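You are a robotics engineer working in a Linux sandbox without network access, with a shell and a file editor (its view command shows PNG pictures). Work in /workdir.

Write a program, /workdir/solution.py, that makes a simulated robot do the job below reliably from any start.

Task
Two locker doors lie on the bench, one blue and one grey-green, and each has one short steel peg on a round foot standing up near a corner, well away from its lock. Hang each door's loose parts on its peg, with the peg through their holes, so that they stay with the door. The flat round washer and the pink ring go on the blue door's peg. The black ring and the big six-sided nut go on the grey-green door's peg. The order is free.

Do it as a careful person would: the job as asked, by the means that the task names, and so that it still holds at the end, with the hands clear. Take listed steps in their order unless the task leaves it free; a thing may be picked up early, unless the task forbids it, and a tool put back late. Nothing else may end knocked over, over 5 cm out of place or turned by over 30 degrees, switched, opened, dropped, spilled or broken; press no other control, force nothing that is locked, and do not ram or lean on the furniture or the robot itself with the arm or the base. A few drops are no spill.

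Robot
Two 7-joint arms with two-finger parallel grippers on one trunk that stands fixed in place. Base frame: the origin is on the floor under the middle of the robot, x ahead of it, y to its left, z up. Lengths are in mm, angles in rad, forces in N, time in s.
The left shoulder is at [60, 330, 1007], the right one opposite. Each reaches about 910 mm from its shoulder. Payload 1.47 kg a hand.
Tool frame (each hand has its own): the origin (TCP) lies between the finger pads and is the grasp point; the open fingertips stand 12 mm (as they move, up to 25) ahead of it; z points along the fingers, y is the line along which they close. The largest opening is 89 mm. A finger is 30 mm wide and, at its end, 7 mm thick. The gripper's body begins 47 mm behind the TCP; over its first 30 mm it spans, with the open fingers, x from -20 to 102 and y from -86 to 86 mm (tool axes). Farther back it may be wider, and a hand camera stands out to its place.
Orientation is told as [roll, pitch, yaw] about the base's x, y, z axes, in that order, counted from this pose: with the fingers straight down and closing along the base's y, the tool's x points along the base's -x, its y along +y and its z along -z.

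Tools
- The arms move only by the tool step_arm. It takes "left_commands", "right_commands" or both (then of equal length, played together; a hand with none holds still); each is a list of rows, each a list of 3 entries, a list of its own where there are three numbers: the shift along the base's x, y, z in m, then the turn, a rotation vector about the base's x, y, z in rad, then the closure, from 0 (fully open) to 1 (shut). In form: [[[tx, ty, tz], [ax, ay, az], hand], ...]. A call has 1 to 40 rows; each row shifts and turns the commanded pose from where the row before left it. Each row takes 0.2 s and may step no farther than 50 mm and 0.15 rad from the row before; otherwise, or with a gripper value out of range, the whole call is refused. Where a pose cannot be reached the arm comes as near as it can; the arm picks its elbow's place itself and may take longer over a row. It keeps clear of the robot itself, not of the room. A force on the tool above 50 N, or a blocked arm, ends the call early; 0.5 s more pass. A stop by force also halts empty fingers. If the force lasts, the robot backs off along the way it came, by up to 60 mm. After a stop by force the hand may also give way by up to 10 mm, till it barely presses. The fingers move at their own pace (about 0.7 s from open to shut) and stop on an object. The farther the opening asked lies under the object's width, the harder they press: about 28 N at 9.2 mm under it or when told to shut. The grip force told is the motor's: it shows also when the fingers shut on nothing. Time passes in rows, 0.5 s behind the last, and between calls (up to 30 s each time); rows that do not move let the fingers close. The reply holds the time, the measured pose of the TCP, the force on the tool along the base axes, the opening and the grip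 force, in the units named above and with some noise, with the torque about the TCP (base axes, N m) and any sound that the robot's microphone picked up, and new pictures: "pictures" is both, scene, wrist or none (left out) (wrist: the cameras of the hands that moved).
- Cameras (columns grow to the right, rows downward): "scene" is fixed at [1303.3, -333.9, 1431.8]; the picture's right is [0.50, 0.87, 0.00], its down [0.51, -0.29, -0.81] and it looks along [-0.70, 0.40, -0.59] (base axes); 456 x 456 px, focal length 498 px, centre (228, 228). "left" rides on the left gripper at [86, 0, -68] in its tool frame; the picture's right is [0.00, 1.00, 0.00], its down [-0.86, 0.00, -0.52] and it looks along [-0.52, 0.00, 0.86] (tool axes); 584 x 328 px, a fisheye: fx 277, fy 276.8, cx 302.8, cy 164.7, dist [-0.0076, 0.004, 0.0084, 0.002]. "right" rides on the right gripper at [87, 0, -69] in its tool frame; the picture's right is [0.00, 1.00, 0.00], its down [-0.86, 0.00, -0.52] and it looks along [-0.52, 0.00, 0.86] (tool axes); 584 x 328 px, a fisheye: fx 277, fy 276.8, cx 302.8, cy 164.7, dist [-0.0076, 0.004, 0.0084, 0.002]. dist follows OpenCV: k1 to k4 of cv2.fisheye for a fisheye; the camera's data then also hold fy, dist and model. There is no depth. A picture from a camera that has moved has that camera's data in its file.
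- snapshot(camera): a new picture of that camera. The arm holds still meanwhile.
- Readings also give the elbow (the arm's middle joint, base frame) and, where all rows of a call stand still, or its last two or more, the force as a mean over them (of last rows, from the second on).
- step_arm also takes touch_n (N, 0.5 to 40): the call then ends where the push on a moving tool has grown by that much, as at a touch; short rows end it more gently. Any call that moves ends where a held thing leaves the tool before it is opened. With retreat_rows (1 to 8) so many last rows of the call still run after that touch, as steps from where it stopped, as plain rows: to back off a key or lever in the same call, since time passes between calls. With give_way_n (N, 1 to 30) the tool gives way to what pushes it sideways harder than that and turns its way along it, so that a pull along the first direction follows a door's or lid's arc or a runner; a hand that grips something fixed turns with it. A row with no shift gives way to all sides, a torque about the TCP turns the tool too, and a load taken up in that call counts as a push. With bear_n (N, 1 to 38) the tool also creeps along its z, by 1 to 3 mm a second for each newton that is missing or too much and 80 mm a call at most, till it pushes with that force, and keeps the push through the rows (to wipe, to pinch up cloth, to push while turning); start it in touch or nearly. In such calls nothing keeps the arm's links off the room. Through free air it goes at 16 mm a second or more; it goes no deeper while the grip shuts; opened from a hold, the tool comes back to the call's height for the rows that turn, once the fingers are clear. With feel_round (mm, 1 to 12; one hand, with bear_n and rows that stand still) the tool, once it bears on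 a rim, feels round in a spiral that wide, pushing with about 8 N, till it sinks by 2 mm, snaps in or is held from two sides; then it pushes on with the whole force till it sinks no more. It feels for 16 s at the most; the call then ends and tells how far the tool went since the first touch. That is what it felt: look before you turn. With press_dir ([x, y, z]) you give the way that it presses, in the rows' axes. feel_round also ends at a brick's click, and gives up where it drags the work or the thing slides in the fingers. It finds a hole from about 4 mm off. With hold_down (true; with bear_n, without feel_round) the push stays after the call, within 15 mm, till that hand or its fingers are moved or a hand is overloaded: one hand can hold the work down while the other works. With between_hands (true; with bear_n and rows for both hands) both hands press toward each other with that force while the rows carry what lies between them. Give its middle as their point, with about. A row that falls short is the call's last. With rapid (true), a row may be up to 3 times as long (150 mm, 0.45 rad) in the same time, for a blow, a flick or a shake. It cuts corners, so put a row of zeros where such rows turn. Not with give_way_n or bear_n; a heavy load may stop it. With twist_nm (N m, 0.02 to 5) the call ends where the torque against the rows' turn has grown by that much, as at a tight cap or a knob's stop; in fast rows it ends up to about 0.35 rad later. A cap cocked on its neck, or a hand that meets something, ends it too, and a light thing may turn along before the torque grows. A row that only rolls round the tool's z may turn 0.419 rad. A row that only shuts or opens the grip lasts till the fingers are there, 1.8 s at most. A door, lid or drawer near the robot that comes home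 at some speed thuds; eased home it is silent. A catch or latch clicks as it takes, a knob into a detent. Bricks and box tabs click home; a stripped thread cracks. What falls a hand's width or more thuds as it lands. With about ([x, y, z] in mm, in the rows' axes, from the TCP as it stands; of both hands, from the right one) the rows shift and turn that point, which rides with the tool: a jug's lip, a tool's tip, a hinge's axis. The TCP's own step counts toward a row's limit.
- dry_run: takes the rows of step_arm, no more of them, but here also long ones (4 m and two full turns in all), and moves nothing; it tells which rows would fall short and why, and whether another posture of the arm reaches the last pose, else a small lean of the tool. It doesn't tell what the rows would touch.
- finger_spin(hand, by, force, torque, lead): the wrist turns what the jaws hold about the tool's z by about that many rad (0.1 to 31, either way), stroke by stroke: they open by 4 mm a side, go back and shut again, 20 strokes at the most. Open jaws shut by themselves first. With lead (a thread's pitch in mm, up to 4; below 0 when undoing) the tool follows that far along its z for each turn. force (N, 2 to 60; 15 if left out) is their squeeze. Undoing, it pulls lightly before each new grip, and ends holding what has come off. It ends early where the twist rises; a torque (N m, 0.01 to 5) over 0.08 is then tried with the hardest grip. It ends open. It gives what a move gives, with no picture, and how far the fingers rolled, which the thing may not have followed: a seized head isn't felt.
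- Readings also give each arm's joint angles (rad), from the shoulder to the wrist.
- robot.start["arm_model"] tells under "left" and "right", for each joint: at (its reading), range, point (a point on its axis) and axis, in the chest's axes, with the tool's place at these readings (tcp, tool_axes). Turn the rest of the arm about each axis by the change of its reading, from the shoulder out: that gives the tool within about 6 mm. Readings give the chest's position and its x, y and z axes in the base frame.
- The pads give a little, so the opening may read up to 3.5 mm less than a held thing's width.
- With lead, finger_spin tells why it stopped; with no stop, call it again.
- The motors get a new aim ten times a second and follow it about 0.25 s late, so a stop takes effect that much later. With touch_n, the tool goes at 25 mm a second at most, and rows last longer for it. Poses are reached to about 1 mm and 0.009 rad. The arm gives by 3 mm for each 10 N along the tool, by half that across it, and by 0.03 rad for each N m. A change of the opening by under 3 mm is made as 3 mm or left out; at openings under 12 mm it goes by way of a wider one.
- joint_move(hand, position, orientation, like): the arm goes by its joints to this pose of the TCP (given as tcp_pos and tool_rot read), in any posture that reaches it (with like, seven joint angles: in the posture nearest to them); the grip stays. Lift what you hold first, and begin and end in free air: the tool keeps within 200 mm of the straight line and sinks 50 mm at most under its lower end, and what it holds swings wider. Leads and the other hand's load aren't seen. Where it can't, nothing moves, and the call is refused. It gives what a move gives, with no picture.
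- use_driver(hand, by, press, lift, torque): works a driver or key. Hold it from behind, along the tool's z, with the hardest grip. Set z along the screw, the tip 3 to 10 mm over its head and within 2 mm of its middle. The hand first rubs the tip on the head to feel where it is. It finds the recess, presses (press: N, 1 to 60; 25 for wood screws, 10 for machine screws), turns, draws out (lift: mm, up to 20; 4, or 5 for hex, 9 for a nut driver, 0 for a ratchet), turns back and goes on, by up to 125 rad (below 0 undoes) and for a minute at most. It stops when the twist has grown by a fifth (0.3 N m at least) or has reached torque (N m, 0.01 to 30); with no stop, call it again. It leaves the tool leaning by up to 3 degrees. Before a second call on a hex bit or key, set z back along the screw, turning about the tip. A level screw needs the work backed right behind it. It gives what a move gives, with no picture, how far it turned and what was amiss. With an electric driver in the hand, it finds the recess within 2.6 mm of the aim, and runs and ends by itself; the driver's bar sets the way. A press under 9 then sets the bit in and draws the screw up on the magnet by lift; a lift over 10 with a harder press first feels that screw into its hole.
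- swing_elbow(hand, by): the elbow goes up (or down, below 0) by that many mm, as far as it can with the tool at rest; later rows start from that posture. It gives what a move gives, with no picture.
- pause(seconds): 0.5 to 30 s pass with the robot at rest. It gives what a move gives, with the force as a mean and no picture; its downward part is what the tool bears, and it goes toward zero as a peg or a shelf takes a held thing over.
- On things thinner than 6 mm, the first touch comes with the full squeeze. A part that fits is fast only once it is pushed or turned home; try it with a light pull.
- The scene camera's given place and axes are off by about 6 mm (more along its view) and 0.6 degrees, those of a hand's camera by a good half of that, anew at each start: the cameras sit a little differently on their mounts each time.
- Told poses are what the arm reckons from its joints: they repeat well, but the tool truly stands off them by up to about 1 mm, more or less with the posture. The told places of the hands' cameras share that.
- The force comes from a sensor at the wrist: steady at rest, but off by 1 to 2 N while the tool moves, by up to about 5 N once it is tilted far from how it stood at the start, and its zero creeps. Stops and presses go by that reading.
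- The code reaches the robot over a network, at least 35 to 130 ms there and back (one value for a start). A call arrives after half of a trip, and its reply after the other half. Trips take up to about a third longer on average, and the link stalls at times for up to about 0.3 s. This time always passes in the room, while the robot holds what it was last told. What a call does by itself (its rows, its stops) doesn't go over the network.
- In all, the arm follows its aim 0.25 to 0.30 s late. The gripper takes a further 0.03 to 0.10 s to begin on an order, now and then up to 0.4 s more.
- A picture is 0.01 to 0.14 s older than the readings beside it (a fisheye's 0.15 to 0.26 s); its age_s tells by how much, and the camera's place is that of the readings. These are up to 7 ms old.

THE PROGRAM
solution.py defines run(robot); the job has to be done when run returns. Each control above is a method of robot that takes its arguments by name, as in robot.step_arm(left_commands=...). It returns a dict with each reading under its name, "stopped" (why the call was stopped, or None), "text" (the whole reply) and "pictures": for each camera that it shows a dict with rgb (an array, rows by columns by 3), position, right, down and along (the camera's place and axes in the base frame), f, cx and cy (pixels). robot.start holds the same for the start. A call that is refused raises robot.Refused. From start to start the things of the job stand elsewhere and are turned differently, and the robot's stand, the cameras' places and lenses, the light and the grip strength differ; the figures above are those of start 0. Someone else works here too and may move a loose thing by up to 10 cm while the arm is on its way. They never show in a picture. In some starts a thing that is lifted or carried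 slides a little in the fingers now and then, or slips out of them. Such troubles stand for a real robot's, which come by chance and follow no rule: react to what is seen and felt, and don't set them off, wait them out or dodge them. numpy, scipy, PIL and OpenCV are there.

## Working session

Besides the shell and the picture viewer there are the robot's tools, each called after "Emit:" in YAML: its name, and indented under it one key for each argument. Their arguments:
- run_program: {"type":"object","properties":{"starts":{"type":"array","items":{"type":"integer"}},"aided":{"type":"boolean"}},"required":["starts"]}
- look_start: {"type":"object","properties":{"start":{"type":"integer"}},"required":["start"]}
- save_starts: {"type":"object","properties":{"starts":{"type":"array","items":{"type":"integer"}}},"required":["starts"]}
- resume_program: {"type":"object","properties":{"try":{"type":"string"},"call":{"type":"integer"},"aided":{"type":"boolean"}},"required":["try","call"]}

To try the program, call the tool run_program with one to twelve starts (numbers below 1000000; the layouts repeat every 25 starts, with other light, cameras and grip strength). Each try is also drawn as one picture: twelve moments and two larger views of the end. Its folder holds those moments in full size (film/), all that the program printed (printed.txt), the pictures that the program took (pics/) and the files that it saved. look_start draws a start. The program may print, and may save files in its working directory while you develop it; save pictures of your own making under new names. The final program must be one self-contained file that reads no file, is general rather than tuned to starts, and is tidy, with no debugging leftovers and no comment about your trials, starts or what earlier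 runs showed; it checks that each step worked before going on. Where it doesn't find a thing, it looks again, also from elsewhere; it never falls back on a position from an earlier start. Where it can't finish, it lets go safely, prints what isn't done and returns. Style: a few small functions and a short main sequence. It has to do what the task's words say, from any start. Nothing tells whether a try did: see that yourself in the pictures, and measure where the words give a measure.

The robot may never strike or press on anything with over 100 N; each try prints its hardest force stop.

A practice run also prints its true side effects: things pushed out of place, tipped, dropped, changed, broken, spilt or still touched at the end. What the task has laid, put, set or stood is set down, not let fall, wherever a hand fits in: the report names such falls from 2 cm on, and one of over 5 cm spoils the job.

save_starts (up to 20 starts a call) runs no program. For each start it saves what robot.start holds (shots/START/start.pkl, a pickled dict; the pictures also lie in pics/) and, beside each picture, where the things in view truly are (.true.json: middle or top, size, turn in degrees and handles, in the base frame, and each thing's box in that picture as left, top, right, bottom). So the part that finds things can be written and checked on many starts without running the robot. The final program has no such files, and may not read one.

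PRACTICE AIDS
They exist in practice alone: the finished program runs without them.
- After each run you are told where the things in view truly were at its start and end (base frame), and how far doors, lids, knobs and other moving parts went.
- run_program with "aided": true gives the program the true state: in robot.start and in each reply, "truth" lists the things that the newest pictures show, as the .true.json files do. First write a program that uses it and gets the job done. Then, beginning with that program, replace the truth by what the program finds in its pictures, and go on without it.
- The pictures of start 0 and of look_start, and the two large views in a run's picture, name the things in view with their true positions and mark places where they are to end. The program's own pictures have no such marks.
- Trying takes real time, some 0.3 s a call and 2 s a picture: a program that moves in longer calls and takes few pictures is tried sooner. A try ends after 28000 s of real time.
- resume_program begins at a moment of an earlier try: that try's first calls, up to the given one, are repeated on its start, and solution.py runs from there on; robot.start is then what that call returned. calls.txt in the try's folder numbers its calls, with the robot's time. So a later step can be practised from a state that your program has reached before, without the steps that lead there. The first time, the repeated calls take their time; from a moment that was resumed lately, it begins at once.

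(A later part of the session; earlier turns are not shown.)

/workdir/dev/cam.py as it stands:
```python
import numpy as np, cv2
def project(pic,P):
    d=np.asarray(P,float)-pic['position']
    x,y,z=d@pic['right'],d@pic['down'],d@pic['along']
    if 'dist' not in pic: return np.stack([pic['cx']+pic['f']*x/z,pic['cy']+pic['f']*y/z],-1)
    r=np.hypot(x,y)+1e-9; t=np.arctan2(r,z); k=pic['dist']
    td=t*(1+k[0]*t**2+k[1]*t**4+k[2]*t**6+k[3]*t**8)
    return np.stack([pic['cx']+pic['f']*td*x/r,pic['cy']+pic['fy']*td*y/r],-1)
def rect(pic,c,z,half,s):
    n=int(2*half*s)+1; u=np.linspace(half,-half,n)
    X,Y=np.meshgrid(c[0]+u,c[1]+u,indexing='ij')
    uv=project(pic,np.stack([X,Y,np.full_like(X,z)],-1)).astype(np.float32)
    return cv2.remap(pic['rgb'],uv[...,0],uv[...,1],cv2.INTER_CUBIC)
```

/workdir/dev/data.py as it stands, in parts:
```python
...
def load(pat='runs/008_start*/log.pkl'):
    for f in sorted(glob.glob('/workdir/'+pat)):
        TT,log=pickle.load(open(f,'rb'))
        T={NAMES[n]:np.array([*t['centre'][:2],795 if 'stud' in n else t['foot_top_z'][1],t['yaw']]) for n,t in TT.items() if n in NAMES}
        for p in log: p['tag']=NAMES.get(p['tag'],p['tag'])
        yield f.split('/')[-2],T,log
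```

View /tmp/a.png

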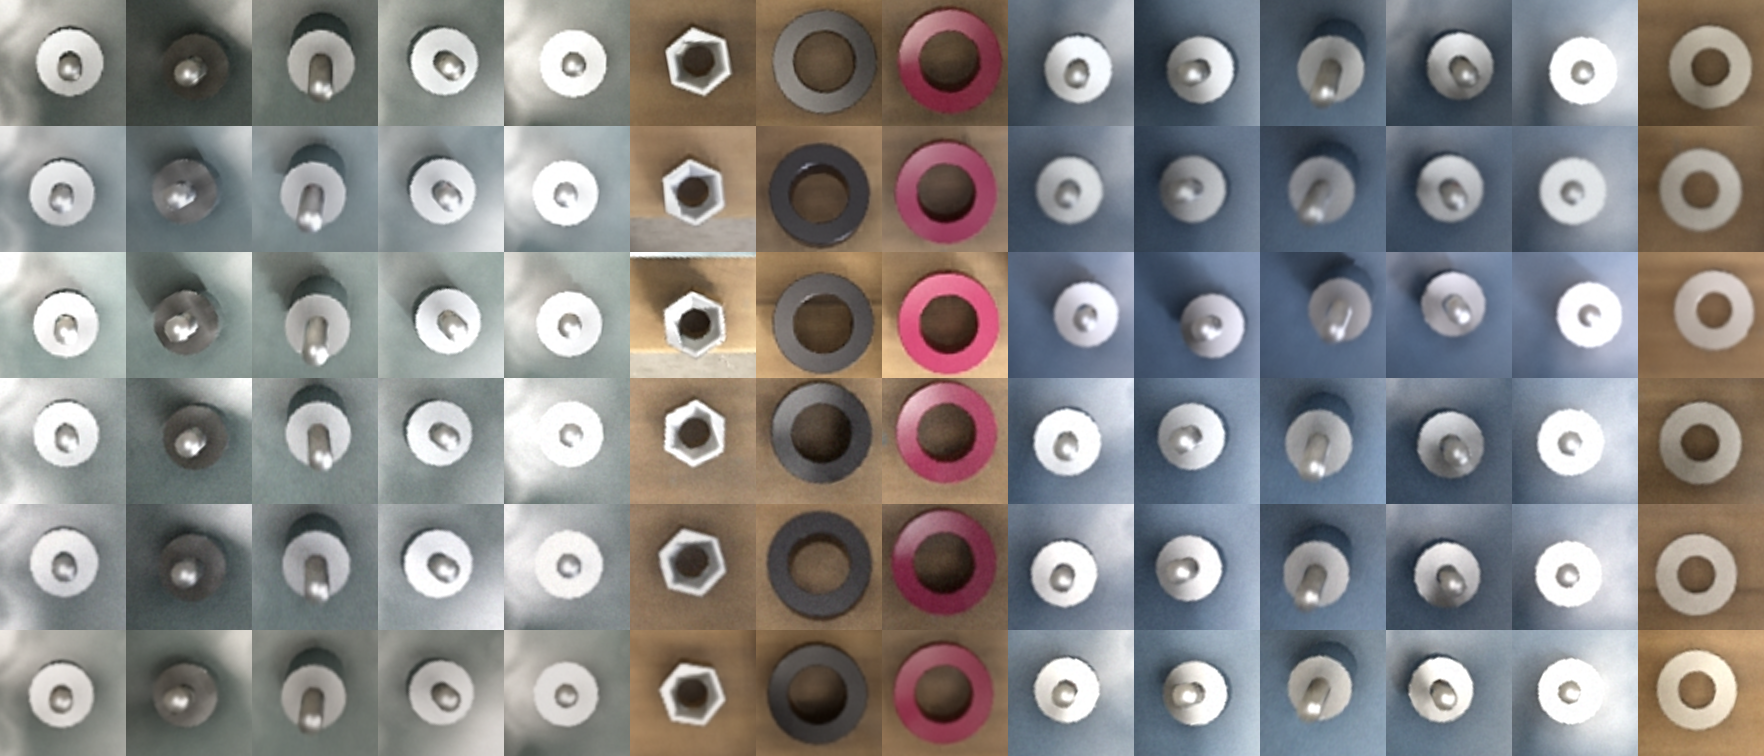

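```bash
cd /workdir; cat > dev/vis.py <<'EOF'
import numpy as np, cv2
from cam import project
SHAPES={'ring':(20,12,12,0),'washer':(16,7.5,3,0),'nut':(12,6.5,13,6),'peg':(13,0,12,0)}
def top_view(pic,centre,z,half,scale):
    steps=np.arange(-round(half*scale),round(half*scale)+1)/scale
    x,y=np.meshgrid(centre[0]+steps,centre[1]+steps,indexing='ij')
    uv=project(pic,np.stack([x,y,np.full_like(x,z)],-1)).astype(np.float32)
    return cv2.remap(pic['rgb'].astype(np.float32),uv[...,0],uv[...,1],cv2.INTER_CUBIC,borderMode=cv2.BORDER_CONSTANT,borderValue=(np.nan,)*3)
def edges(im,sigma,K):
    im=cv2.GaussianBlur(np.sqrt(np.maximum(im,0)+10),(0,0),sigma)
    gx,gy=np.gradient(im,axis=(0,1))
    t=np.nan_to_num(((gx+1j*gy)**2).sum(-1))
    m=np.abs(t)+1e-12
    return t/m*np.sqrt(m)/(np.sqrt(m)+K)
def outline(kind,yaw,eye=None,inner=True):
    R,r,h,sides=SHAPES[kind]
    a=np.arange(120)*2*np.pi/120+.026; u=np.exp(1j*a)
    if sides:
        n=np.exp(1j*np.round(a/(np.pi/3))*np.pi/3); p=u*R/(u/n).real
        n=n*np.exp(1j*yaw); p=p*np.exp(1j*yaw)
    else: n=u; p=R*u
    if r and inner:
        k=2 if not sides else 4
        p=np.r_[p,r*u[::k]]; n=np.r_[n,-u[::k]]
    if eye is not None:
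        e=eye[0]+1j*eye[1]; q=e+(p-e)*eye[2]/(eye[2]+h)
        vis=(((e-p)/n).real>0)&((abs(p)>r+.1)|(abs(q)<r)&(sides==0))
        p=np.r_[p,q[vis]]; n=np.r_[n,n[vis]]
    return p,n
def correlate(f,p,n,scale):
    c=int(np.abs(p).max()*scale)+2; k=np.zeros((2*c+1,2*c+1),complex)
    x,y=p.real*scale+c,p.imag*scale+c; i,j=x.astype(int),y.astype(int)
    for di in(0,1):
        for dj in (0,1): np.add.at(k,(i+di,j+dj),n**2*(1-abs(x-i-di))*(1-abs(y-j-dj))/len(p))
    F=lambda a,b:cv2.filter2D(a.astype(np.float32),-1,b.astype(np.float32),borderType=cv2.BORDER_CONSTANT)
    return F(f.real,k.real)+F(f.imag,k.imag)
def scan(pic,kind,z,K=.15,sig=.7,inner=True):
    c=pic['position']; half=260
    f=edges(top_view(pic,c,z,half,1),sig,K)
    S=np.max([correlate(f,*outline(kind,y,None,inner),1) for y in (np.arange(6)*np.pi/18 if kind=='nut' else [0])],0)
    i,j=np.nonzero((S==cv2.dilate(S,np.ones((15,15))))&(S>.2))
    return sorted([(S[a,b],c[0]-half+a,c[1]-half+b) for a,b in zip(i,j)],reverse=True)
EOF
cat > dev/t1.py <<'EOF'
import sys; sys.path.insert(0,'dev')
from vis import *; from data import *
import time
K=float(sys.argv[1]); inner=int(sys.argv[2])
for f,T,L in load():
    out=[]
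    for kind,z,names in (('ring',792,['pink','black']),('washer',783,['washer']),('nut',793,['nut']),('peg',795,['bluepeg','tealpeg'])):
        best={n:0 for n in T}; false=(0,)
        for p in L:
            if p['tag']!='survey': continue
            for s,x,y in scan(p,kind,z,K,inner=inner):
                near=[n for n in T if np.hypot(x-T[n][0],y-T[n][1])<(10 if n in names else 28)]
                if near: best[near[0]]=max(best[near[0]],s)
                else: false=max(false,(s,x-T['bluepeg'][0],y-T['bluepeg'][1]))
        o=max((best[n],n) for n in T if n not in names)
        out.append(f"{kind} "+'/'.join(f'{best[n]:.2f}' for n in names)+f" {o[1][:4]} {o[0]:.2f} F {false[0]:.2f}"+(f"({false[1]:.0f},{false[2]:.0f})" if len(false)>1 else ''))
    print(f[4:],' | '.join(out))
EOF
time python3 dev/t1.py .15 1; python3 dev/t1.py .05 1;  python3 dev/t1.py .15 0
```

```text
start1 ring 0.83/0.82 nut 0.51 F 0.45(6,-287) | washer 0.92 nut 0.63 F 0.50(145,-150) | nut 0.89 blue 0.71 F 0.67(143,-127) | peg 0.91/0.93 pink 0.87 F 0.82(140,-142)
start3 ring 0.84/0.78 wash 0.51 F 0.40(147,-126) | washer 0.90 blue 0.58 F 0.48(156,-121) | nut 0.00 blue 0.71 F 0.61(147,-126) | peg 0.92/0.86 pink 0.84 F 0.77(145,-127)
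start4 ring 0.87/0.81 wash 0.54 F 0.39(-29,-178) | washer 0.89 pink 0.62 F 0.50(143,-154) | nut 0.76 blue 0.69 F 0.67(135,-129) | peg 0.90/0.90 pink 0.86 F 0.71(136,-130)
start5 ring 0.85/0.80 wash 0.48 F 0.55(137,-276) | washer 0.87 pink 0.66 F 0.47(155,-137) | nut 0.85 blue 0.74 F 0.66(147,-134) | peg 0.92/0.92 pink 0.85 F 0.80(145,-133)
start8 ring 0.82/0.80 nut 0.48 F 0.38(150,-116) | washer 0.92 nut 0.64 F 0.51(159,-110) | nut 0.82 blue 0.65 F 0.64(142,-135) | peg 0.87/0.88 pink 0.86 F 0.80(140,-133)
start9 ring 0.82/0.83 wash 0.53 F 0.44(145,-124) | washer 0.91 nut 0.70 F 0.53(154,-119) | nut 0.85 teal 0.69 F 0.62(145,-124) | peg 0.91/0.81 blac 0.85 F 0.79(144,-125)
start1 ring 0.92/0.89 wash 0.59 F 0.48(6,-287) | washer 0.96 nut 0.74 F 0.58(145,-150) | nut 0.92 blue 0.77 F 0.74(143,-127) | peg 0.96/0.96 pink 0.94 F 0.91(143,-128)
start3 ring 0.93/0.85 blue 0.63 F 0.51(147,-126) | washer 0.96 blue 0.69 F 0.59(155,-121) | nut 0.22 blue 0.77 F 0.68(147,-126) | peg 0.96/0.93 pink 0.93 F 0.87(145,-127)
start4 ring 0.93/0.87 wash 0.66 F 0.48(-19,-645) | washer 0.95 pink 0.70 F 0.60(132,-126) | nut 0.81 blue 0.76 F 0.76(135,-129) | peg 0.96/0.94 pink 0.94 F 0.86(136,-130)
start5 ring 0.93/0.87 wash 0.57 F 0.59(137,-276) | washer 0.92 pink 0.73 F 0.59(154,-137) | nut 0.89 blue 0.80 F 0.73(147,-134) | peg 0.96/0.96 pink 0.93 F 0.88(145,-133)
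start8 ring 0.92/0.88 nut 0.57 F 0.48(150,-116) | washer 0.96 nut 0.72 F 0.60(158,-109) | nut 0.85 blue 0.73 F 0.71(142,-135) | peg 0.93/0.94 pink 0.94 F 0.88(140,-133)
start9 ring 0.91/0.90 wash 0.64 F 0.58(145,-124) | washer 0.96 nut 0.79 F 0.66(154,-119) | nut 0.89 teal 0.79 F 0.70(146,-124) | peg 0.95/0.90 blac 0.93 F 0.89(144,-125)
start1 ring 0.83/0.87 teal 0.54 F 0.51(6,-287) | washer 0.92 blue 0.76 F 0.54(-306,547) | nut 0.90 pink 0.75 F 0.73(143,-128) | peg 0.91/0.93 pink 0.87 F 0.82(140,-142)
start3 ring 0.81/0.81 blue 0.49 F 0.44(-89,248) | washer 0.90 blue 0.74 F 0.50(149,-121) | nut 0.23 blue 0.75 F 0.71(147,-127) | peg 0.92/0.86 pink 0.84 F 0.77(145,-127)
start4 ring 0.85/0.86 wash 0.48 F 0.47(216,468) | washer 0.89 pink 0.67 F 0.52(-29,-171) | nut 0.75 pink 0.75 F 0.66(135,-130) | peg 0.90/0.90 pink 0.86 F 0.71(136,-130)
start5 ring 0.83/0.84 wash 0.44 F 0.60(137,-275) | washer 0.87 teal 0.74 F 0.52(19,-558) | nut 0.86 blue 0.76 F 0.76(146,-134) | peg 0.92/0.92 pink 0.85 F 0.80(145,-133)
start8 ring 0.81/0.85 teal 0.40 F 0.45(-55,-661) | washer 0.92 teal 0.76 F 0.57(158,-109) | nut 0.81 pink 0.75 F 0.74(141,-134) | peg 0.87/0.88 pink 0.86 F 0.80(140,-133)
start9 ring 0.80/0.86 nut 0.52 F 0.43(29,54) | washer 0.91 blac 0.72 F 0.55(28,62) | nut 0.85 blac 0.75 F 0.70(144,-124) | peg 0.91/0.81 blac 0.85 F 0.79(144,-125)
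real	0m18.987s
user	0m17.940s
sys	0m1.732s
```

```bash
cd /workdir; cat >> dev/vis.py <<'EOF'
def fit(pic,kind,c,z,span=10,K=.15,bottom=True,sig=1.6,scale=4):
    half=span+26
    f=edges(top_view(pic,c,z,half,scale),sig,K*2/scale)
    eye=pic['position']-[c[0],c[1],z] if bottom else None
    best=(0,); m=26*scale
    for y in (np.arange(20)*np.pi/60 if kind=='nut' else [0]):
        S=correlate(f,*outline(kind,y,eye),scale)[m:-m,m:-m]
        i,j=np.unravel_index(S.argmax(),S.shape)
        best=max(best,(S[i,j],c[0]-span+i/scale,c[1]-span+j/scale,y))
    return best
def frame(p): return np.array([p['right'],p['down'],p['along']]).T
def calib(obs,z0,sz):
    A=[];b=[]
    for p,m in obs:
        C=frame(p); r=m-p['position']; u=r/np.linalg.norm(r); P=np.eye(3)-np.outer(u,u)
        rc=C.T@r; X=np.cross(np.eye(3),rc).T
        w=1/(.4+.001*np.linalg.norm(r))
        A.append(w*P@np.hstack([np.eye(3),-C,-C@X])); b.append(w*P@m)
    A.append(np.diag([0,0,1/sz,*[1/2.5]*3,*[1/.004]*3])); b.append(np.r_[0,0,z0/sz,np.zeros(6)])
    A=np.vstack(A); b=np.concatenate(b); x=np.linalg.lstsq(A,b,rcond=None)[0]
    return x,(A@x-b)[:-9].reshape(-1,3)
def correct(p,x):
    C=frame(p); q=dict(p); q['position']=p['position']+C@x[3:6]; C=C@cv2.Rodrigues(x[6:9])[0]
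    q['right'],q['down'],q['along']=C.T; return q
EOF
cat > dev/t2.py <<'EOF'
import sys; sys.path.insert(0,'dev')
from vis import *; from data import *
np.set_printoptions(precision=1,suppress=True,linewidth=200)
KI={'pink':'ring','black':'ring','nut':'nut','washer':'washer','bluepeg':'peg','tealpeg':'peg'}
bottom=int(sys.argv[1]); sz=float(sys.argv[2])
for f,T,L in load():
    for side,peg in (('right','tealpeg'),('left','bluepeg')):
        obs=[];sc=[]
        for p in L:
            if p['tag']==peg:
                s,x,y,_=fit(p,'peg',T[peg],795,bottom=bottom); obs.append((p,np.array([x,y,795]))); sc.append(s)
        X,res=calib(obs,795,sz)
        o=f'{f[4:]} {side[0]} min {min(sc):.2f} peg {X[:3]-T[peg][:3]} d {X[3:6]} res {np.linalg.norm(res,axis=1).max()*.57:.2f}'
        for p in L:
            n=p['tag']
            if p['side']==side and n in('pink','black','nut','washer'):
                q=correct(p,X); zs=np.arange(-8,8.1,1); R=[fit(q,KI[n],T[n],T[n][2]+d,5,bottom=bottom) for d in zs]
                r=R[8]; o+=f' | {n} {r[0]:.2f} {np.array(r[1:3])-T[n][:2]} z{zs[np.argmax([a[0] for a in R])]:.0f}'
                if n=='nut': o+=f' y{(np.degrees(r[3])-T[n][3])%60:.0f}'
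        print(o)
EOF
python3 dev/t2.py 1 0.5; python3 dev/t2.py 0 20
```

```text
start1 r min 0.57 peg [-1.2 -1.1  0. ] d [-1.3  0.9 -0.4] res 0.35 | nut 0.90 [-0.8 -1. ] z1 y29 | black 0.75 [-0.5 -1. ] z2 | pink 0.79 [-0.8 -1. ] z7
start1 l min 0.82 peg [-0.8 -2.4 -0.2] d [-1.4 -1.5 -0.8] res 0.69 | washer 0.90 [-0.5 -2.2] z5
start3 r min 0.61 peg [-0.4  0.7  0.1] d [-0.3 -1.1  0.2] res 0.25 | nut 0.85 [-0.2  0.2] z-5 y30 | black 0.77 [-1.   0.2] z1 | pink 0.83 [-0.2  0.2] z2
start3 l min 0.78 peg [ 1.   0.7 -0.1] d [-0.7 -1.3 -0.5] res 0.44 | washer 0.89 [1.  0.5] z4
start4 r min 0.62 peg [-1.4 -0.6  0.1] d [-0.7 -2.   0.2] res 0.26 | nut 0.68 [-1.5 -0.8] z-8 y32 | black 0.79 [-1.5 -1.2] z3 | pink 0.86 [-1.2 -0.5] z1
start4 l min 0.63 peg [-1.9 -0.8 -0.3] d [-3.5  3.7 -1.4] res 0.82 | washer 0.90 [-1.8 -1. ] z-1
start5 r min 0.65 peg [ 1.  -0.1  0.1] d [-1.3  1.4  0.2] res 0.47 | nut 0.85 [0.8 0.2] z-6 y30 | black 0.78 [1.2 0.2] z3 | pink 0.82 [1.2 0. ] z1
start5 l min 0.78 peg [ 1.2 -0.5 -0.1] d [ 1.4 -2.1 -0.6] res 0.53 | washer 0.90 [ 1.8 -0.5] z4
start8 r min 0.56 peg [-0.3  0.6  0. ] d [-1.   1.2 -0.1] res 0.21 | nut 0.85 [0.5 1. ] z-6 y30 | black 0.71 [-0.2  0.8] z8 | pink 0.74 [0. 1.] z8
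start8 l min 0.81 peg [-1.2  0.8 -0.1] d [ 1.1 -2.  -1. ] res 0.72 | washer 0.92 [-1.2  0.8] z2
start9 r min 0.66 peg [0.2 1.  0.2] d [-0.7 -0.9 -0.1] res 0.41 | nut 0.84 [0.5 1. ] z-7 y31 | black 0.78 [0.2 1.2] z-1 | pink 0.81 [0.2 1.5] z-1
start9 l min 0.77 peg [-0.3  2.4 -0.1] d [-0.2  1.4  0.3] res 0.35 | washer 0.91 [-0.8  2.2] z-1
start1 r min 0.59 peg [-1.2 -1.1  0.4] d [-1.2  1.   0.3] res 0.29 | nut 0.92 [-0.8 -1. ] z1 y29 | black 0.76 [-1.  -0.8] z8 | pink 0.80 [-0.8 -1. ] z6
start1 l min 0.82 peg [-0.8 -2.5 -0.9] d [-1.3 -1.6  0.5] res 0.54 | washer 0.91 [-0.2 -2.2] z4
start3 r min 0.66 peg [-0.2  0.6  0.6] d [-0.3 -1.2 -0.3] res 0.33 | nut 0.87 [0.  0.5] z-6 y30 | black 0.75 [-1.   0.5] z4 | pink 0.85 [-0.5  0.2] z1
start3 l min 0.84 peg [ 0.7  0.9 -0.6] d [-0.8 -1.   0.3] res 0.15 | washer 0.90 [1.  0.8] z3
start4 r min 0.69 peg [-1.5 -0.6  1.1] d [-0.8 -1.8 -0.1] res 0.20 | nut 0.77 [-1.5 -0.5] z-7 y29 | black 0.82 [-1.8 -1. ] z0 | pink 0.90 [-1.8 -0.5] z0
start4 l min 0.79 peg [-2.  -0.7 -2. ] d [-3.7  3.6 -0.4] res 0.43 | washer 0.90 [-1.2 -0.8] z-1
start5 r min 0.69 peg [ 1.  -0.3  1.5] d [-1.2  1.7 -0.3] res 0.29 | nut 0.90 [ 0.8 -0.2] z-4 y30 | black 0.84 [ 0.8 -0.5] z3 | pink 0.86 [ 1.  -0.2] z1
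start5 l min 0.84 peg [ 1.2 -0.6  0.2] d [ 1.5 -2.   0.3] res 0.15 | washer 0.91 [ 1.8 -0.8] z3
start8 r min 0.55 peg [-0.4  0.6  1. ] d [-1.   1.5  0.6] res 0.37 | nut 0.89 [-0.2  0.8] z2 y30 | black 0.72 [-0.5  0.8] z8 | pink 0.76 [-0.2  1. ] z7
start8 l min 0.85 peg [-1.1  0.8 -0.6] d [ 1.1 -2.  -0. ] res 0.31 | washer 0.93 [-0.8  0.8] z2
start9 r min 0.71 peg [0.1 0.9 1.2] d [-0.7 -0.5 -0.3] res 0.24 | nut 0.89 [0. 1.] z-7 y31 | black 0.80 [-0.2  1.2] z1 | pink 0.83 [-0.2  1.2] z-1
start9 l min 0.78 peg [-0.4  2.6 -1.8] d [-0.2  1.2 -0.1] res 0.32 | washer 0.93 [0.  2.2] z-1
```

```bash
cd /workdir; sed -n 46,54p runs/006_start3/printed.txt | grep move | cut -c1-150
cat > dev/t3.py <<'EOF'
import sys; sys.path.insert(0,'dev')
from vis import *; from data import *
from PIL import Image
def woodness(im):
    r,g,b=np.moveaxis(cv2.GaussianBlur(im,(0,0),1)+8,-1,0)
    return np.log(r/b)
out=[]
for f,T,L in load():
    V=[p for p in L if p['tag']=='survey']
    W=[]
    for p in V:
        im=top_view(p,(730,0),810,680,1)[380:980]
        w=woodness(im); ref=np.nanpercentile(woodness(p['rgb'].astype(np.float32)),85)
        steps=np.arange(-680,681); d=np.hypot(730+steps[380:980,None]-p['position'][0],steps[None]-p['position'][1])
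        W.append((w>.55*ref)&(d<330))
    wood=np.any(W,0).astype(np.uint8)*255
    o=cv2.cvtColor(wood,cv2.COLOR_GRAY2RGB)
    for n in('bluepeg','tealpeg'):
        x,y=T[n][:2]-(430,-680); cv2.rectangle(o,(int(y-235),int(x-90)),(int(y+65),int(x+370)),(255,0,0),1)
    out.append(cv2.resize(o[::-1,::-1],None,fx=.66,fy=.66,interpolation=cv2.INTER_AREA))
Image.fromarray(np.vstack([np.hstack(out[i:i+2]) for i in (0,2,4)])).save('/tmp/a.png')
EOF
python3 dev/t3.py
```

```text
right move [ 609.5 -415.4  866.8] err [1.6 0.7 1. ] 0.0064 q [0.717, 0.349, -0.817, 2.189, 2.66, 0.211, -2.423] elb [186.0, -270.9, 1270.0] t 46.2
right move [ 611.1 -414.7  852.8] err [-0.2 -0.8  0.7] 0 q [0.714, 0.391, -0.819, 2.197, 2.679, 0.253, -2.419] elb [193.9, -263.9, 1264.1] t 47.1
right move [ 610.9 -415.5  831.5] err [ 0.2 -0.1  4. ] 0 q [0.71, 0.445, -0.815, 2.204, 2.704, 0.304, -2.414] elb [204.8, -255.9, 1256.1] t 51.8
right move [ 609.8 -415.6  895.2] err [0.3 0.5 0.6] 0 q [0.756, 0.278, -0.848, 2.178, 2.601, 0.141, -2.398] elb [169.9, -280.9, 1278.9] t 54.9
right move [ 450 -500 1000] err [ 0.2  0.7 -0.4] 0.0047 q [1.309, 0.593, -1.967, 2.098, 0.56, 1.335, -0.569] elb [144.9, -199.8, 1261.0] t 58.5
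left move [ 409.3  526.2 1024.7] err [ 0.3 -0.3 -0.3] 0 q [-0.201, -0.272, -0.274, 2.145, -0.08, 1.26, 0.066] elb [28.0, 337.9, 1303.1] t 62.9/workdir/dev/t3.py:6: RuntimeWarning: invalid value encountered in log
  return np.log(r/b)
```

View /tmp/a.png

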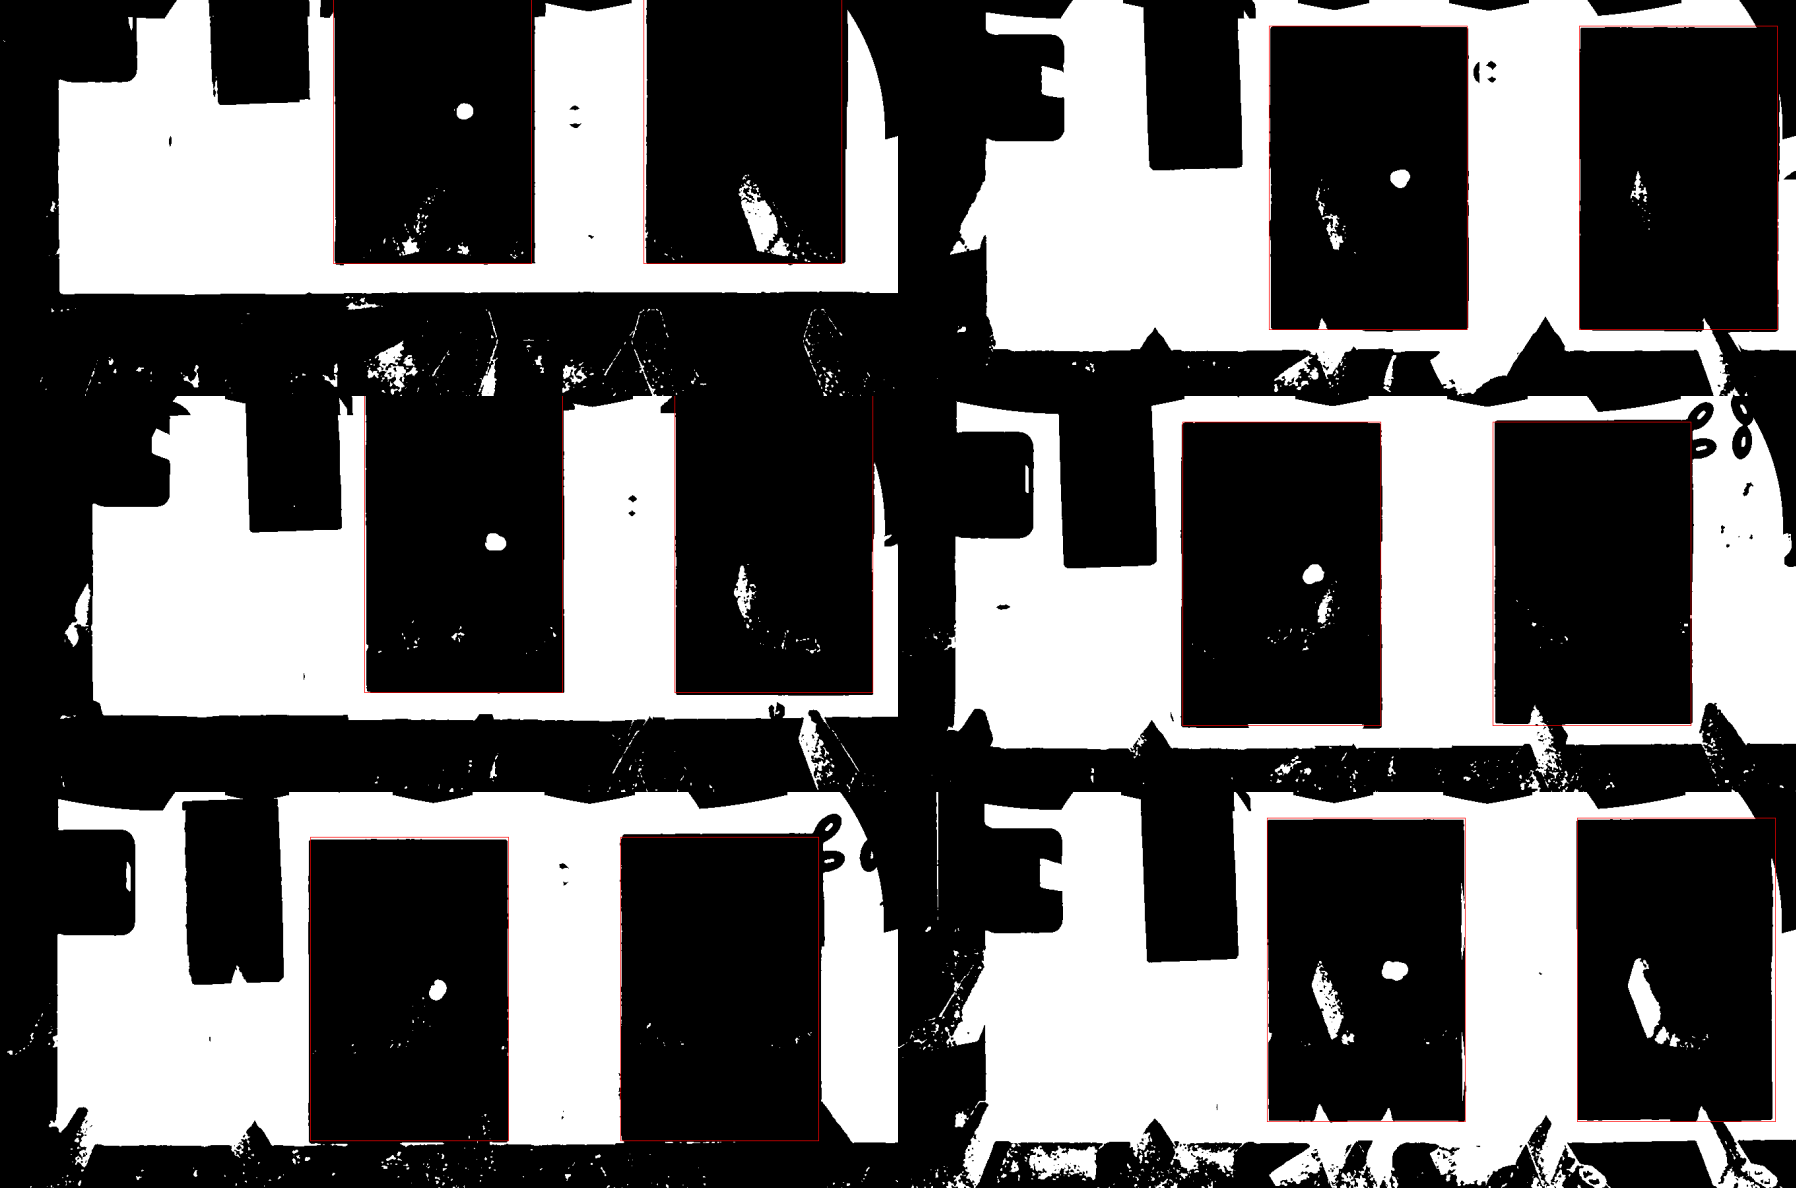

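```bash
cd /workdir && ls && ls runs dev && cat dev/common.py && cat dev/cam.py && cat dev/vis.py && cat dev/data.py
```

```text
dev
pics
runs
shots
solution.py
start0
dev:
cam.py
common.py
data.py
t1.py
t2.py
t3.py
vis.py

runs:
002_start0
003_start0
004_start0
005_start3
006_start3
007_start0
008_start1
008_start3
008_start4
008_start5
008_start8
008_start9
VERB=False
import numpy as np, pickle
from scipy.spatial.transform import Rotation as Rot
R0=np.diag([-1.,1,-1])
SH={'left':np.array([60,330,1007.]),'right':np.array([60,-330,1007.])}
def axes(psi,th):
    c,s,ct,st=np.cos(psi),np.sin(psi),np.cos(th),np.sin(th)
    return np.array([[ct*c,ct*s,st],[s,-c,0],[st*c,st*s,-ct]]).T
class Arm:
    def __init__(s,robot,side):
        s.r=robot; s.side=side; s.st=robot.start; s.grip=0.; s.log=[]; s.sync()
    def sync(s): s.cp=s.p; s.cR=s.R
    def g(s,k): return s.st[f'{s.side}_{k}']
    @property
    def p(s): return np.array(s.g('tcp_pos'))
    @property
    def R(s): return Rot.from_euler('xyz',s.g('tool_rot')).as_matrix()@R0
    def rows(s,rows,**k):
        for i in range(0,len(rows),40):
            s.st=s.r.step_arm(**{s.side+'_commands':rows[i:i+40]},**k)
            if s.st['stopped']: s.cp=s.p; break
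    def move(s,p,R=None,step=40,rv=None,**k):
        d=np.array(p)-s.cp; s.cp=np.array(p,float)
        if rv is None: rv=np.zeros(3) if R is None else Rot.from_matrix(R@s.cR.T).as_rotvec()
        s.cR=Rot.from_rotvec(rv).as_matrix()@s.cR
        n=int(max(1,np.ceil(np.linalg.norm(d)/step),np.ceil(np.linalg.norm(rv)/.14)))
        s.rows([[list(d/n/1000),list(rv/n),s.grip]]*n,**k)
        e=0 if R is None else np.linalg.norm(Rot.from_matrix(R@s.R.T).as_rotvec())
        if VERB: print(s.side,'move',np.round(p,1),'err',np.round(s.p-p,1),round(e,4),'q',s.g('joint angles'),'elb',s.g('elbow'),'t',s.st['time_s'])
    def flip(s):
        q7=s.g('joint angles')[6]
        a=q7 if s.side=='right' else -q7
        s.move(s.p,rv=np.array([0,0,a]))
    def setgap(s,gap):
        s.grip=1-gap/89.
        s.rows([[[0,0,0],[0,0,0],s.grip]])
    def shot(s,tag):
        r=s.r.snapshot(camera=s.side)
        pic=dict(r['pictures'][s.side]); pic.update(tag=tag,p=s.p,R=s.R,gap=s.g('finger_gap'),side=s.side,truth=r.get('truth'))
        s.log.append(pic); return pic
import numpy as np, cv2
def project(pic,P):
    d=np.asarray(P,float)-pic['position']
    x,y,z=d@pic['right'],d@pic['down'],d@pic['along']
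    if 'dist' not in pic: return np.stack([pic['cx']+pic['f']*x/z,pic['cy']+pic['f']*y/z],-1)
    r=np.hypot(x,y)+1e-9; t=np.arctan2(r,z); k=pic['dist']
    td=t*(1+k[0]*t**2+k[1]*t**4+k[2]*t**6+k[3]*t**8)
    return np.stack([pic['cx']+pic['f']*td*x/r,pic['cy']+pic['fy']*td*y/r],-1)
def rect(pic,c,z,half,s):
    n=int(2*half*s)+1; u=np.linspace(half,-half,n)
    X,Y=np.meshgrid(c[0]+u,c[1]+u,indexing='ij')
    uv=project(pic,np.stack([X,Y,np.full_like(X,z)],-1)).astype(np.float32)
    return cv2.remap(pic['rgb'],uv[...,0],uv[...,1],cv2.INTER_CUBIC)
import numpy as np, cv2
from cam import project
SHAPES={'ring':(20,12,12,0),'washer':(16,7.5,3,0),'nut':(12,6.5,13,6),'peg':(13,0,12,0)}
def top_view(pic,centre,z,half,scale):
    steps=np.arange(-round(half*scale),round(half*scale)+1)/scale
    x,y=np.meshgrid(centre[0]+steps,centre[1]+steps,indexing='ij')
    uv=project(pic,np.stack([x,y,np.full_like(x,z)],-1)).astype(np.float32)
    return cv2.remap(pic['rgb'].astype(np.float32),uv[...,0],uv[...,1],cv2.INTER_CUBIC,borderMode=cv2.BORDER_CONSTANT,borderValue=(np.nan,)*3)
def edges(im,sigma,K):
    im=cv2.GaussianBlur(np.sqrt(np.maximum(im,0)+10),(0,0),sigma)
    gx,gy=np.gradient(im,axis=(0,1))
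    t=np.nan_to_num(((gx+1j*gy)**2).sum(-1))
    m=np.abs(t)+1e-12
    return t/m*np.sqrt(m)/(np.sqrt(m)+K)
def outline(kind,yaw,eye=None,inner=True):
    R,r,h,sides=SHAPES[kind]
    a=np.arange(120)*2*np.pi/120+.026; u=np.exp(1j*a)
    if sides:
        n=np.exp(1j*np.round(a/(np.pi/3))*np.pi/3); p=u*R/(u/n).real
        n=n*np.exp(1j*yaw); p=p*np.exp(1j*yaw)
    else: n=u; p=R*u
    if r and inner:
        k=2 if not sides else 4
        p=np.r_[p,r*u[::k]]; n=np.r_[n,-u[::k]]
    if eye is not None:
        e=eye[0]+1j*eye[1]; q=e+(p-e)*eye[2]/(eye[2]+h)
        vis=(((e-p)/n).real>0)&((abs(p)>r+.1)|(abs(q)<r)&(sides==0))
        p=np.r_[p,q[vis]]; n=np.r_[n,n[vis]]
    return p,n
def correlate(f,p,n,scale):
    c=int(np.abs(p).max()*scale)+2; k=np.zeros((2*c+1,2*c+1),complex)
    x,y=p.real*scale+c,p.imag*scale+c; i,j=x.astype(int),y.astype(int)
    for di in(0,1):
        for dj in (0,1): np.add.at(k,(i+di,j+dj),n**2*(1-abs(x-i-di))*(1-abs(y-j-dj))/len(p))
    F=lambda a,b:cv2.filter2D(a.astype(np.float32),-1,b.astype(np.float32),borderType=cv2.BORDER_CONSTANT)
    return F(f.real,k.real)+F(f.imag,k.imag)
def scan(pic,kind,z,K=.15,sig=.7,inner=True):
    c=pic['position']; half=260
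    f=edges(top_view(pic,c,z,half,1),sig,K)
    S=np.max([correlate(f,*outline(kind,y,None,inner),1) for y in (np.arange(6)*np.pi/18 if kind=='nut' else [0])],0)
    i,j=np.nonzero((S==cv2.dilate(S,np.ones((15,15))))&(S>.2))
    return sorted([(S[a,b],c[0]-half+a,c[1]-half+b) for a,b in zip(i,j)],reverse=True)
def fit(pic,kind,c,z,span=10,K=.15,bottom=True,sig=1.6,scale=4):
    half=span+26
    f=edges(top_view(pic,c,z,half,scale),sig,K*2/scale)
    eye=pic['position']-[c[0],c[1],z] if bottom else None
    best=(0,); m=26*scale
    for y in (np.arange(20)*np.pi/60 if kind=='nut' else [0]):
        S=correlate(f,*outline(kind,y,eye),scale)[m:-m,m:-m]
        i,j=np.unravel_index(S.argmax(),S.shape)
        best=max(best,(S[i,j],c[0]-span+i/scale,c[1]-span+j/scale,y))
    return best
def frame(p): return np.array([p['right'],p['down'],p['along']]).T
def calib(obs,z0,sz):
    A=[];b=[]
    for p,m in obs:
        C=frame(p); r=m-p['position']; u=r/np.linalg.norm(r); P=np.eye(3)-np.outer(u,u)
        rc=C.T@r; X=np.cross(np.eye(3),rc).T
        w=1/(.4+.001*np.linalg.norm(r))
        A.append(w*P@np.hstack([np.eye(3),-C,-C@X])); b.append(w*P@m)
    A.append(np.diag([0,0,1/sz,*[1/2.5]*3,*[1/.004]*3])); b.append(np.r_[0,0,z0/sz,np.zeros(6)])
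    A=np.vstack(A); b=np.concatenate(b); x=np.linalg.lstsq(A,b,rcond=None)[0]
    return x,(A@x-b)[:-9].reshape(-1,3)
def correct(p,x):
    C=frame(p); q=dict(p); q['position']=p['position']+C@x[3:6]; C=C@cv2.Rodrigues(x[6:9])[0]
    q['right'],q['down'],q['along']=C.T; return q
import pickle,glob,numpy as np
NAMES={'washer':'washer','handle ring':'pink','black handle ring':'black','big nut':'nut',"blue locker door's stay stud":'bluepeg',"teal locker door's stay stud":'tealpeg'}
def load(pat='runs/008_start*/log.pkl'):
    for f in sorted(glob.glob('/workdir/'+pat)):
        TT,log=pickle.load(open(f,'rb'))
        T={NAMES[n]:np.array([*t['centre'][:2],795 if 'stud' in n else t['foot_top_z'][1],t['yaw']]) for n,t in TT.items() if n in NAMES}
        for p in log: p['tag']=NAMES.get(p['tag'],p['tag'])
        yield f.split('/')[-2],T,log
```

```bash
cd /workdir && cat solution.py && cat dev/t1.py && cat dev/t2.py && cat dev/t3.py
```

```text
exec(open('/workdir/dev/common.py').read())
def truth(r): return {t['name']:t for t in r['truth']}
def run(robot):
    TT=truth(robot.start); T={n:np.array(t['centre']) for n,t in TT.items()}
    log=[]
    def look(a,point,psi,th,rng,tag,ang=0.):
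        R=axes(psi,th); d=np.array([-np.sin(.545+ang),0,np.cos(.545+ang)])
        p=np.array(point)-R@(np.array([86,0,-69])+rng*d)
        a.move(p,R); a.rows([[[0,0,0],[0,0,0],a.grip]]*2,pictures='wrist')
        pic=dict(a.st['pictures'][a.side]); pic.update(tag=tag,p=a.p,R=a.R,side=a.side,truth=a.st.get('truth'),q=a.g('joint angles'),err=np.linalg.norm(a.p-p)); log.append(pic)
        print(tag,np.round(p),round(pic['err'],1),pic['q'])
    H={s:Arm(robot,s) for s in('left','right')}
    park={'left':[450,520,1020],'right':[450,-520,1020]}
    for s,a in H.items(): a.move(park[s]); a.flip(); a.move(park[s],axes(0,0))
    for s,views,names in (('right',[(610,-430),(610,-170),(830,-100),(830,-330)],["teal locker door's stay stud",'big nut','black handle ring','handle ring']),('left',[(610,430),(610,150),(830,150),(830,430)],["blue locker door's stay stud",'washer'])):
        a=H[s]
        for x,y in views: look(a,[x,y,780],0,.545,290,'survey')
        for n in names:
            c=T[n].copy(); c[2]=TT[n]['foot_top_z'][1] if 'stud' not in n else 795
            d=c-SH[s]; psi=np.arctan2(d[1],d[0]); far=np.hypot(*d[:2])
            th=.35 if far<770 else .6 if far<830 else .9
            if 'stud' in n:
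                for dp,t,r,an in ((0,.35,180,0),(-.9,.35,170,.1),(0,0,170,.1),(.9,.35,170,.1),(0,.6,170,.1)): look(a,c,psi+dp,t,r,n,an)
            else: look(a,c,psi,th,180,n,0.05)
        a.move(a.cp+[0,0,60]); a.move(park[s],axes(0,0))
    pickle.dump((TT,log),open('log.pkl','wb'))
import sys; sys.path.insert(0,'dev')
from vis import *; from data import *
import time
K=float(sys.argv[1]); inner=int(sys.argv[2])
for f,T,L in load():
    out=[]
    for kind,z,names in (('ring',792,['pink','black']),('washer',783,['washer']),('nut',793,['nut']),('peg',795,['bluepeg','tealpeg'])):
        best={n:0 for n in T}; false=(0,)
        for p in L:
            if p['tag']!='survey': continue
            for s,x,y in scan(p,kind,z,K,inner=inner):
                near=[n for n in T if np.hypot(x-T[n][0],y-T[n][1])<(10 if n in names else 28)]
                if near: best[near[0]]=max(best[near[0]],s)
                else: false=max(false,(s,x-T['bluepeg'][0],y-T['bluepeg'][1]))
        o=max((best[n],n) for n in T if n not in names)
        out.append(f"{kind} "+'/'.join(f'{best[n]:.2f}' for n in names)+f" {o[1][:4]} {o[0]:.2f} F {false[0]:.2f}"+(f"({false[1]:.0f},{false[2]:.0f})" if len(false)>1 else ''))
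    print(f[4:],' | '.join(out))
import sys; sys.path.insert(0,'dev')
from vis import *; from data import *
np.set_printoptions(precision=1,suppress=True,linewidth=200)
KI={'pink':'ring','black':'ring','nut':'nut','washer':'washer','bluepeg':'peg','tealpeg':'peg'}
bottom=int(sys.argv[1]); sz=float(sys.argv[2])
for f,T,L in load():
    for side,peg in (('right','tealpeg'),('left','bluepeg')):
        obs=[];sc=[]
        for p in L:
            if p['tag']==peg:
                s,x,y,_=fit(p,'peg',T[peg],795,bottom=bottom); obs.append((p,np.array([x,y,795]))); sc.append(s)
        X,res=calib(obs,795,sz)
        o=f'{f[4:]} {side[0]} min {min(sc):.2f} peg {X[:3]-T[peg][:3]} d {X[3:6]} res {np.linalg.norm(res,axis=1).max()*.57:.2f}'
        for p in L:
            n=p['tag']
            if p['side']==side and n in('pink','black','nut','washer'):
                q=correct(p,X); zs=np.arange(-8,8.1,1); R=[fit(q,KI[n],T[n],T[n][2]+d,5,bottom=bottom) for d in zs]
                r=R[8]; o+=f' | {n} {r[0]:.2f} {np.array(r[1:3])-T[n][:2]} z{zs[np.argmax([a[0] for a in R])]:.0f}'
                if n=='nut': o+=f' y{(np.degrees(r[3])-T[n][3])%60:.0f}'
        print(o)
import sys; sys.path.insert(0,'dev')
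from vis import *; from data import *
from PIL import Image
def woodness(im):
    r,g,b=np.moveaxis(cv2.GaussianBlur(im,(0,0),1)+8,-1,0)
    return np.log(r/b)
out=[]
for f,T,L in load():
    V=[p for p in L if p['tag']=='survey']
    W=[]
    for p in V:
        im=top_view(p,(730,0),810,680,1)[380:980]
        w=woodness(im); ref=np.nanpercentile(woodness(p['rgb'].astype(np.float32)),85)
        steps=np.arange(-680,681); d=np.hypot(730+steps[380:980,None]-p['position'][0],steps[None]-p['position'][1])
        W.append((w>.55*ref)&(d<330))
    wood=np.any(W,0).astype(np.uint8)*255
    o=cv2.cvtColor(wood,cv2.COLOR_GRAY2RGB)
    for n in('bluepeg','tealpeg'):
        x,y=T[n][:2]-(430,-680); cv2.rectangle(o,(int(y-235),int(x-90)),(int(y+65),int(x+370)),(255,0,0),1)
    out.append(cv2.resize(o[::-1,::-1],None,fx=.66,fy=.66,interpolation=cv2.INTER_AREA))
Image.fromarray(np.vstack([np.hstack(out[i:i+2]) for i in (0,2,4)])).save('/tmp/a.png')
```

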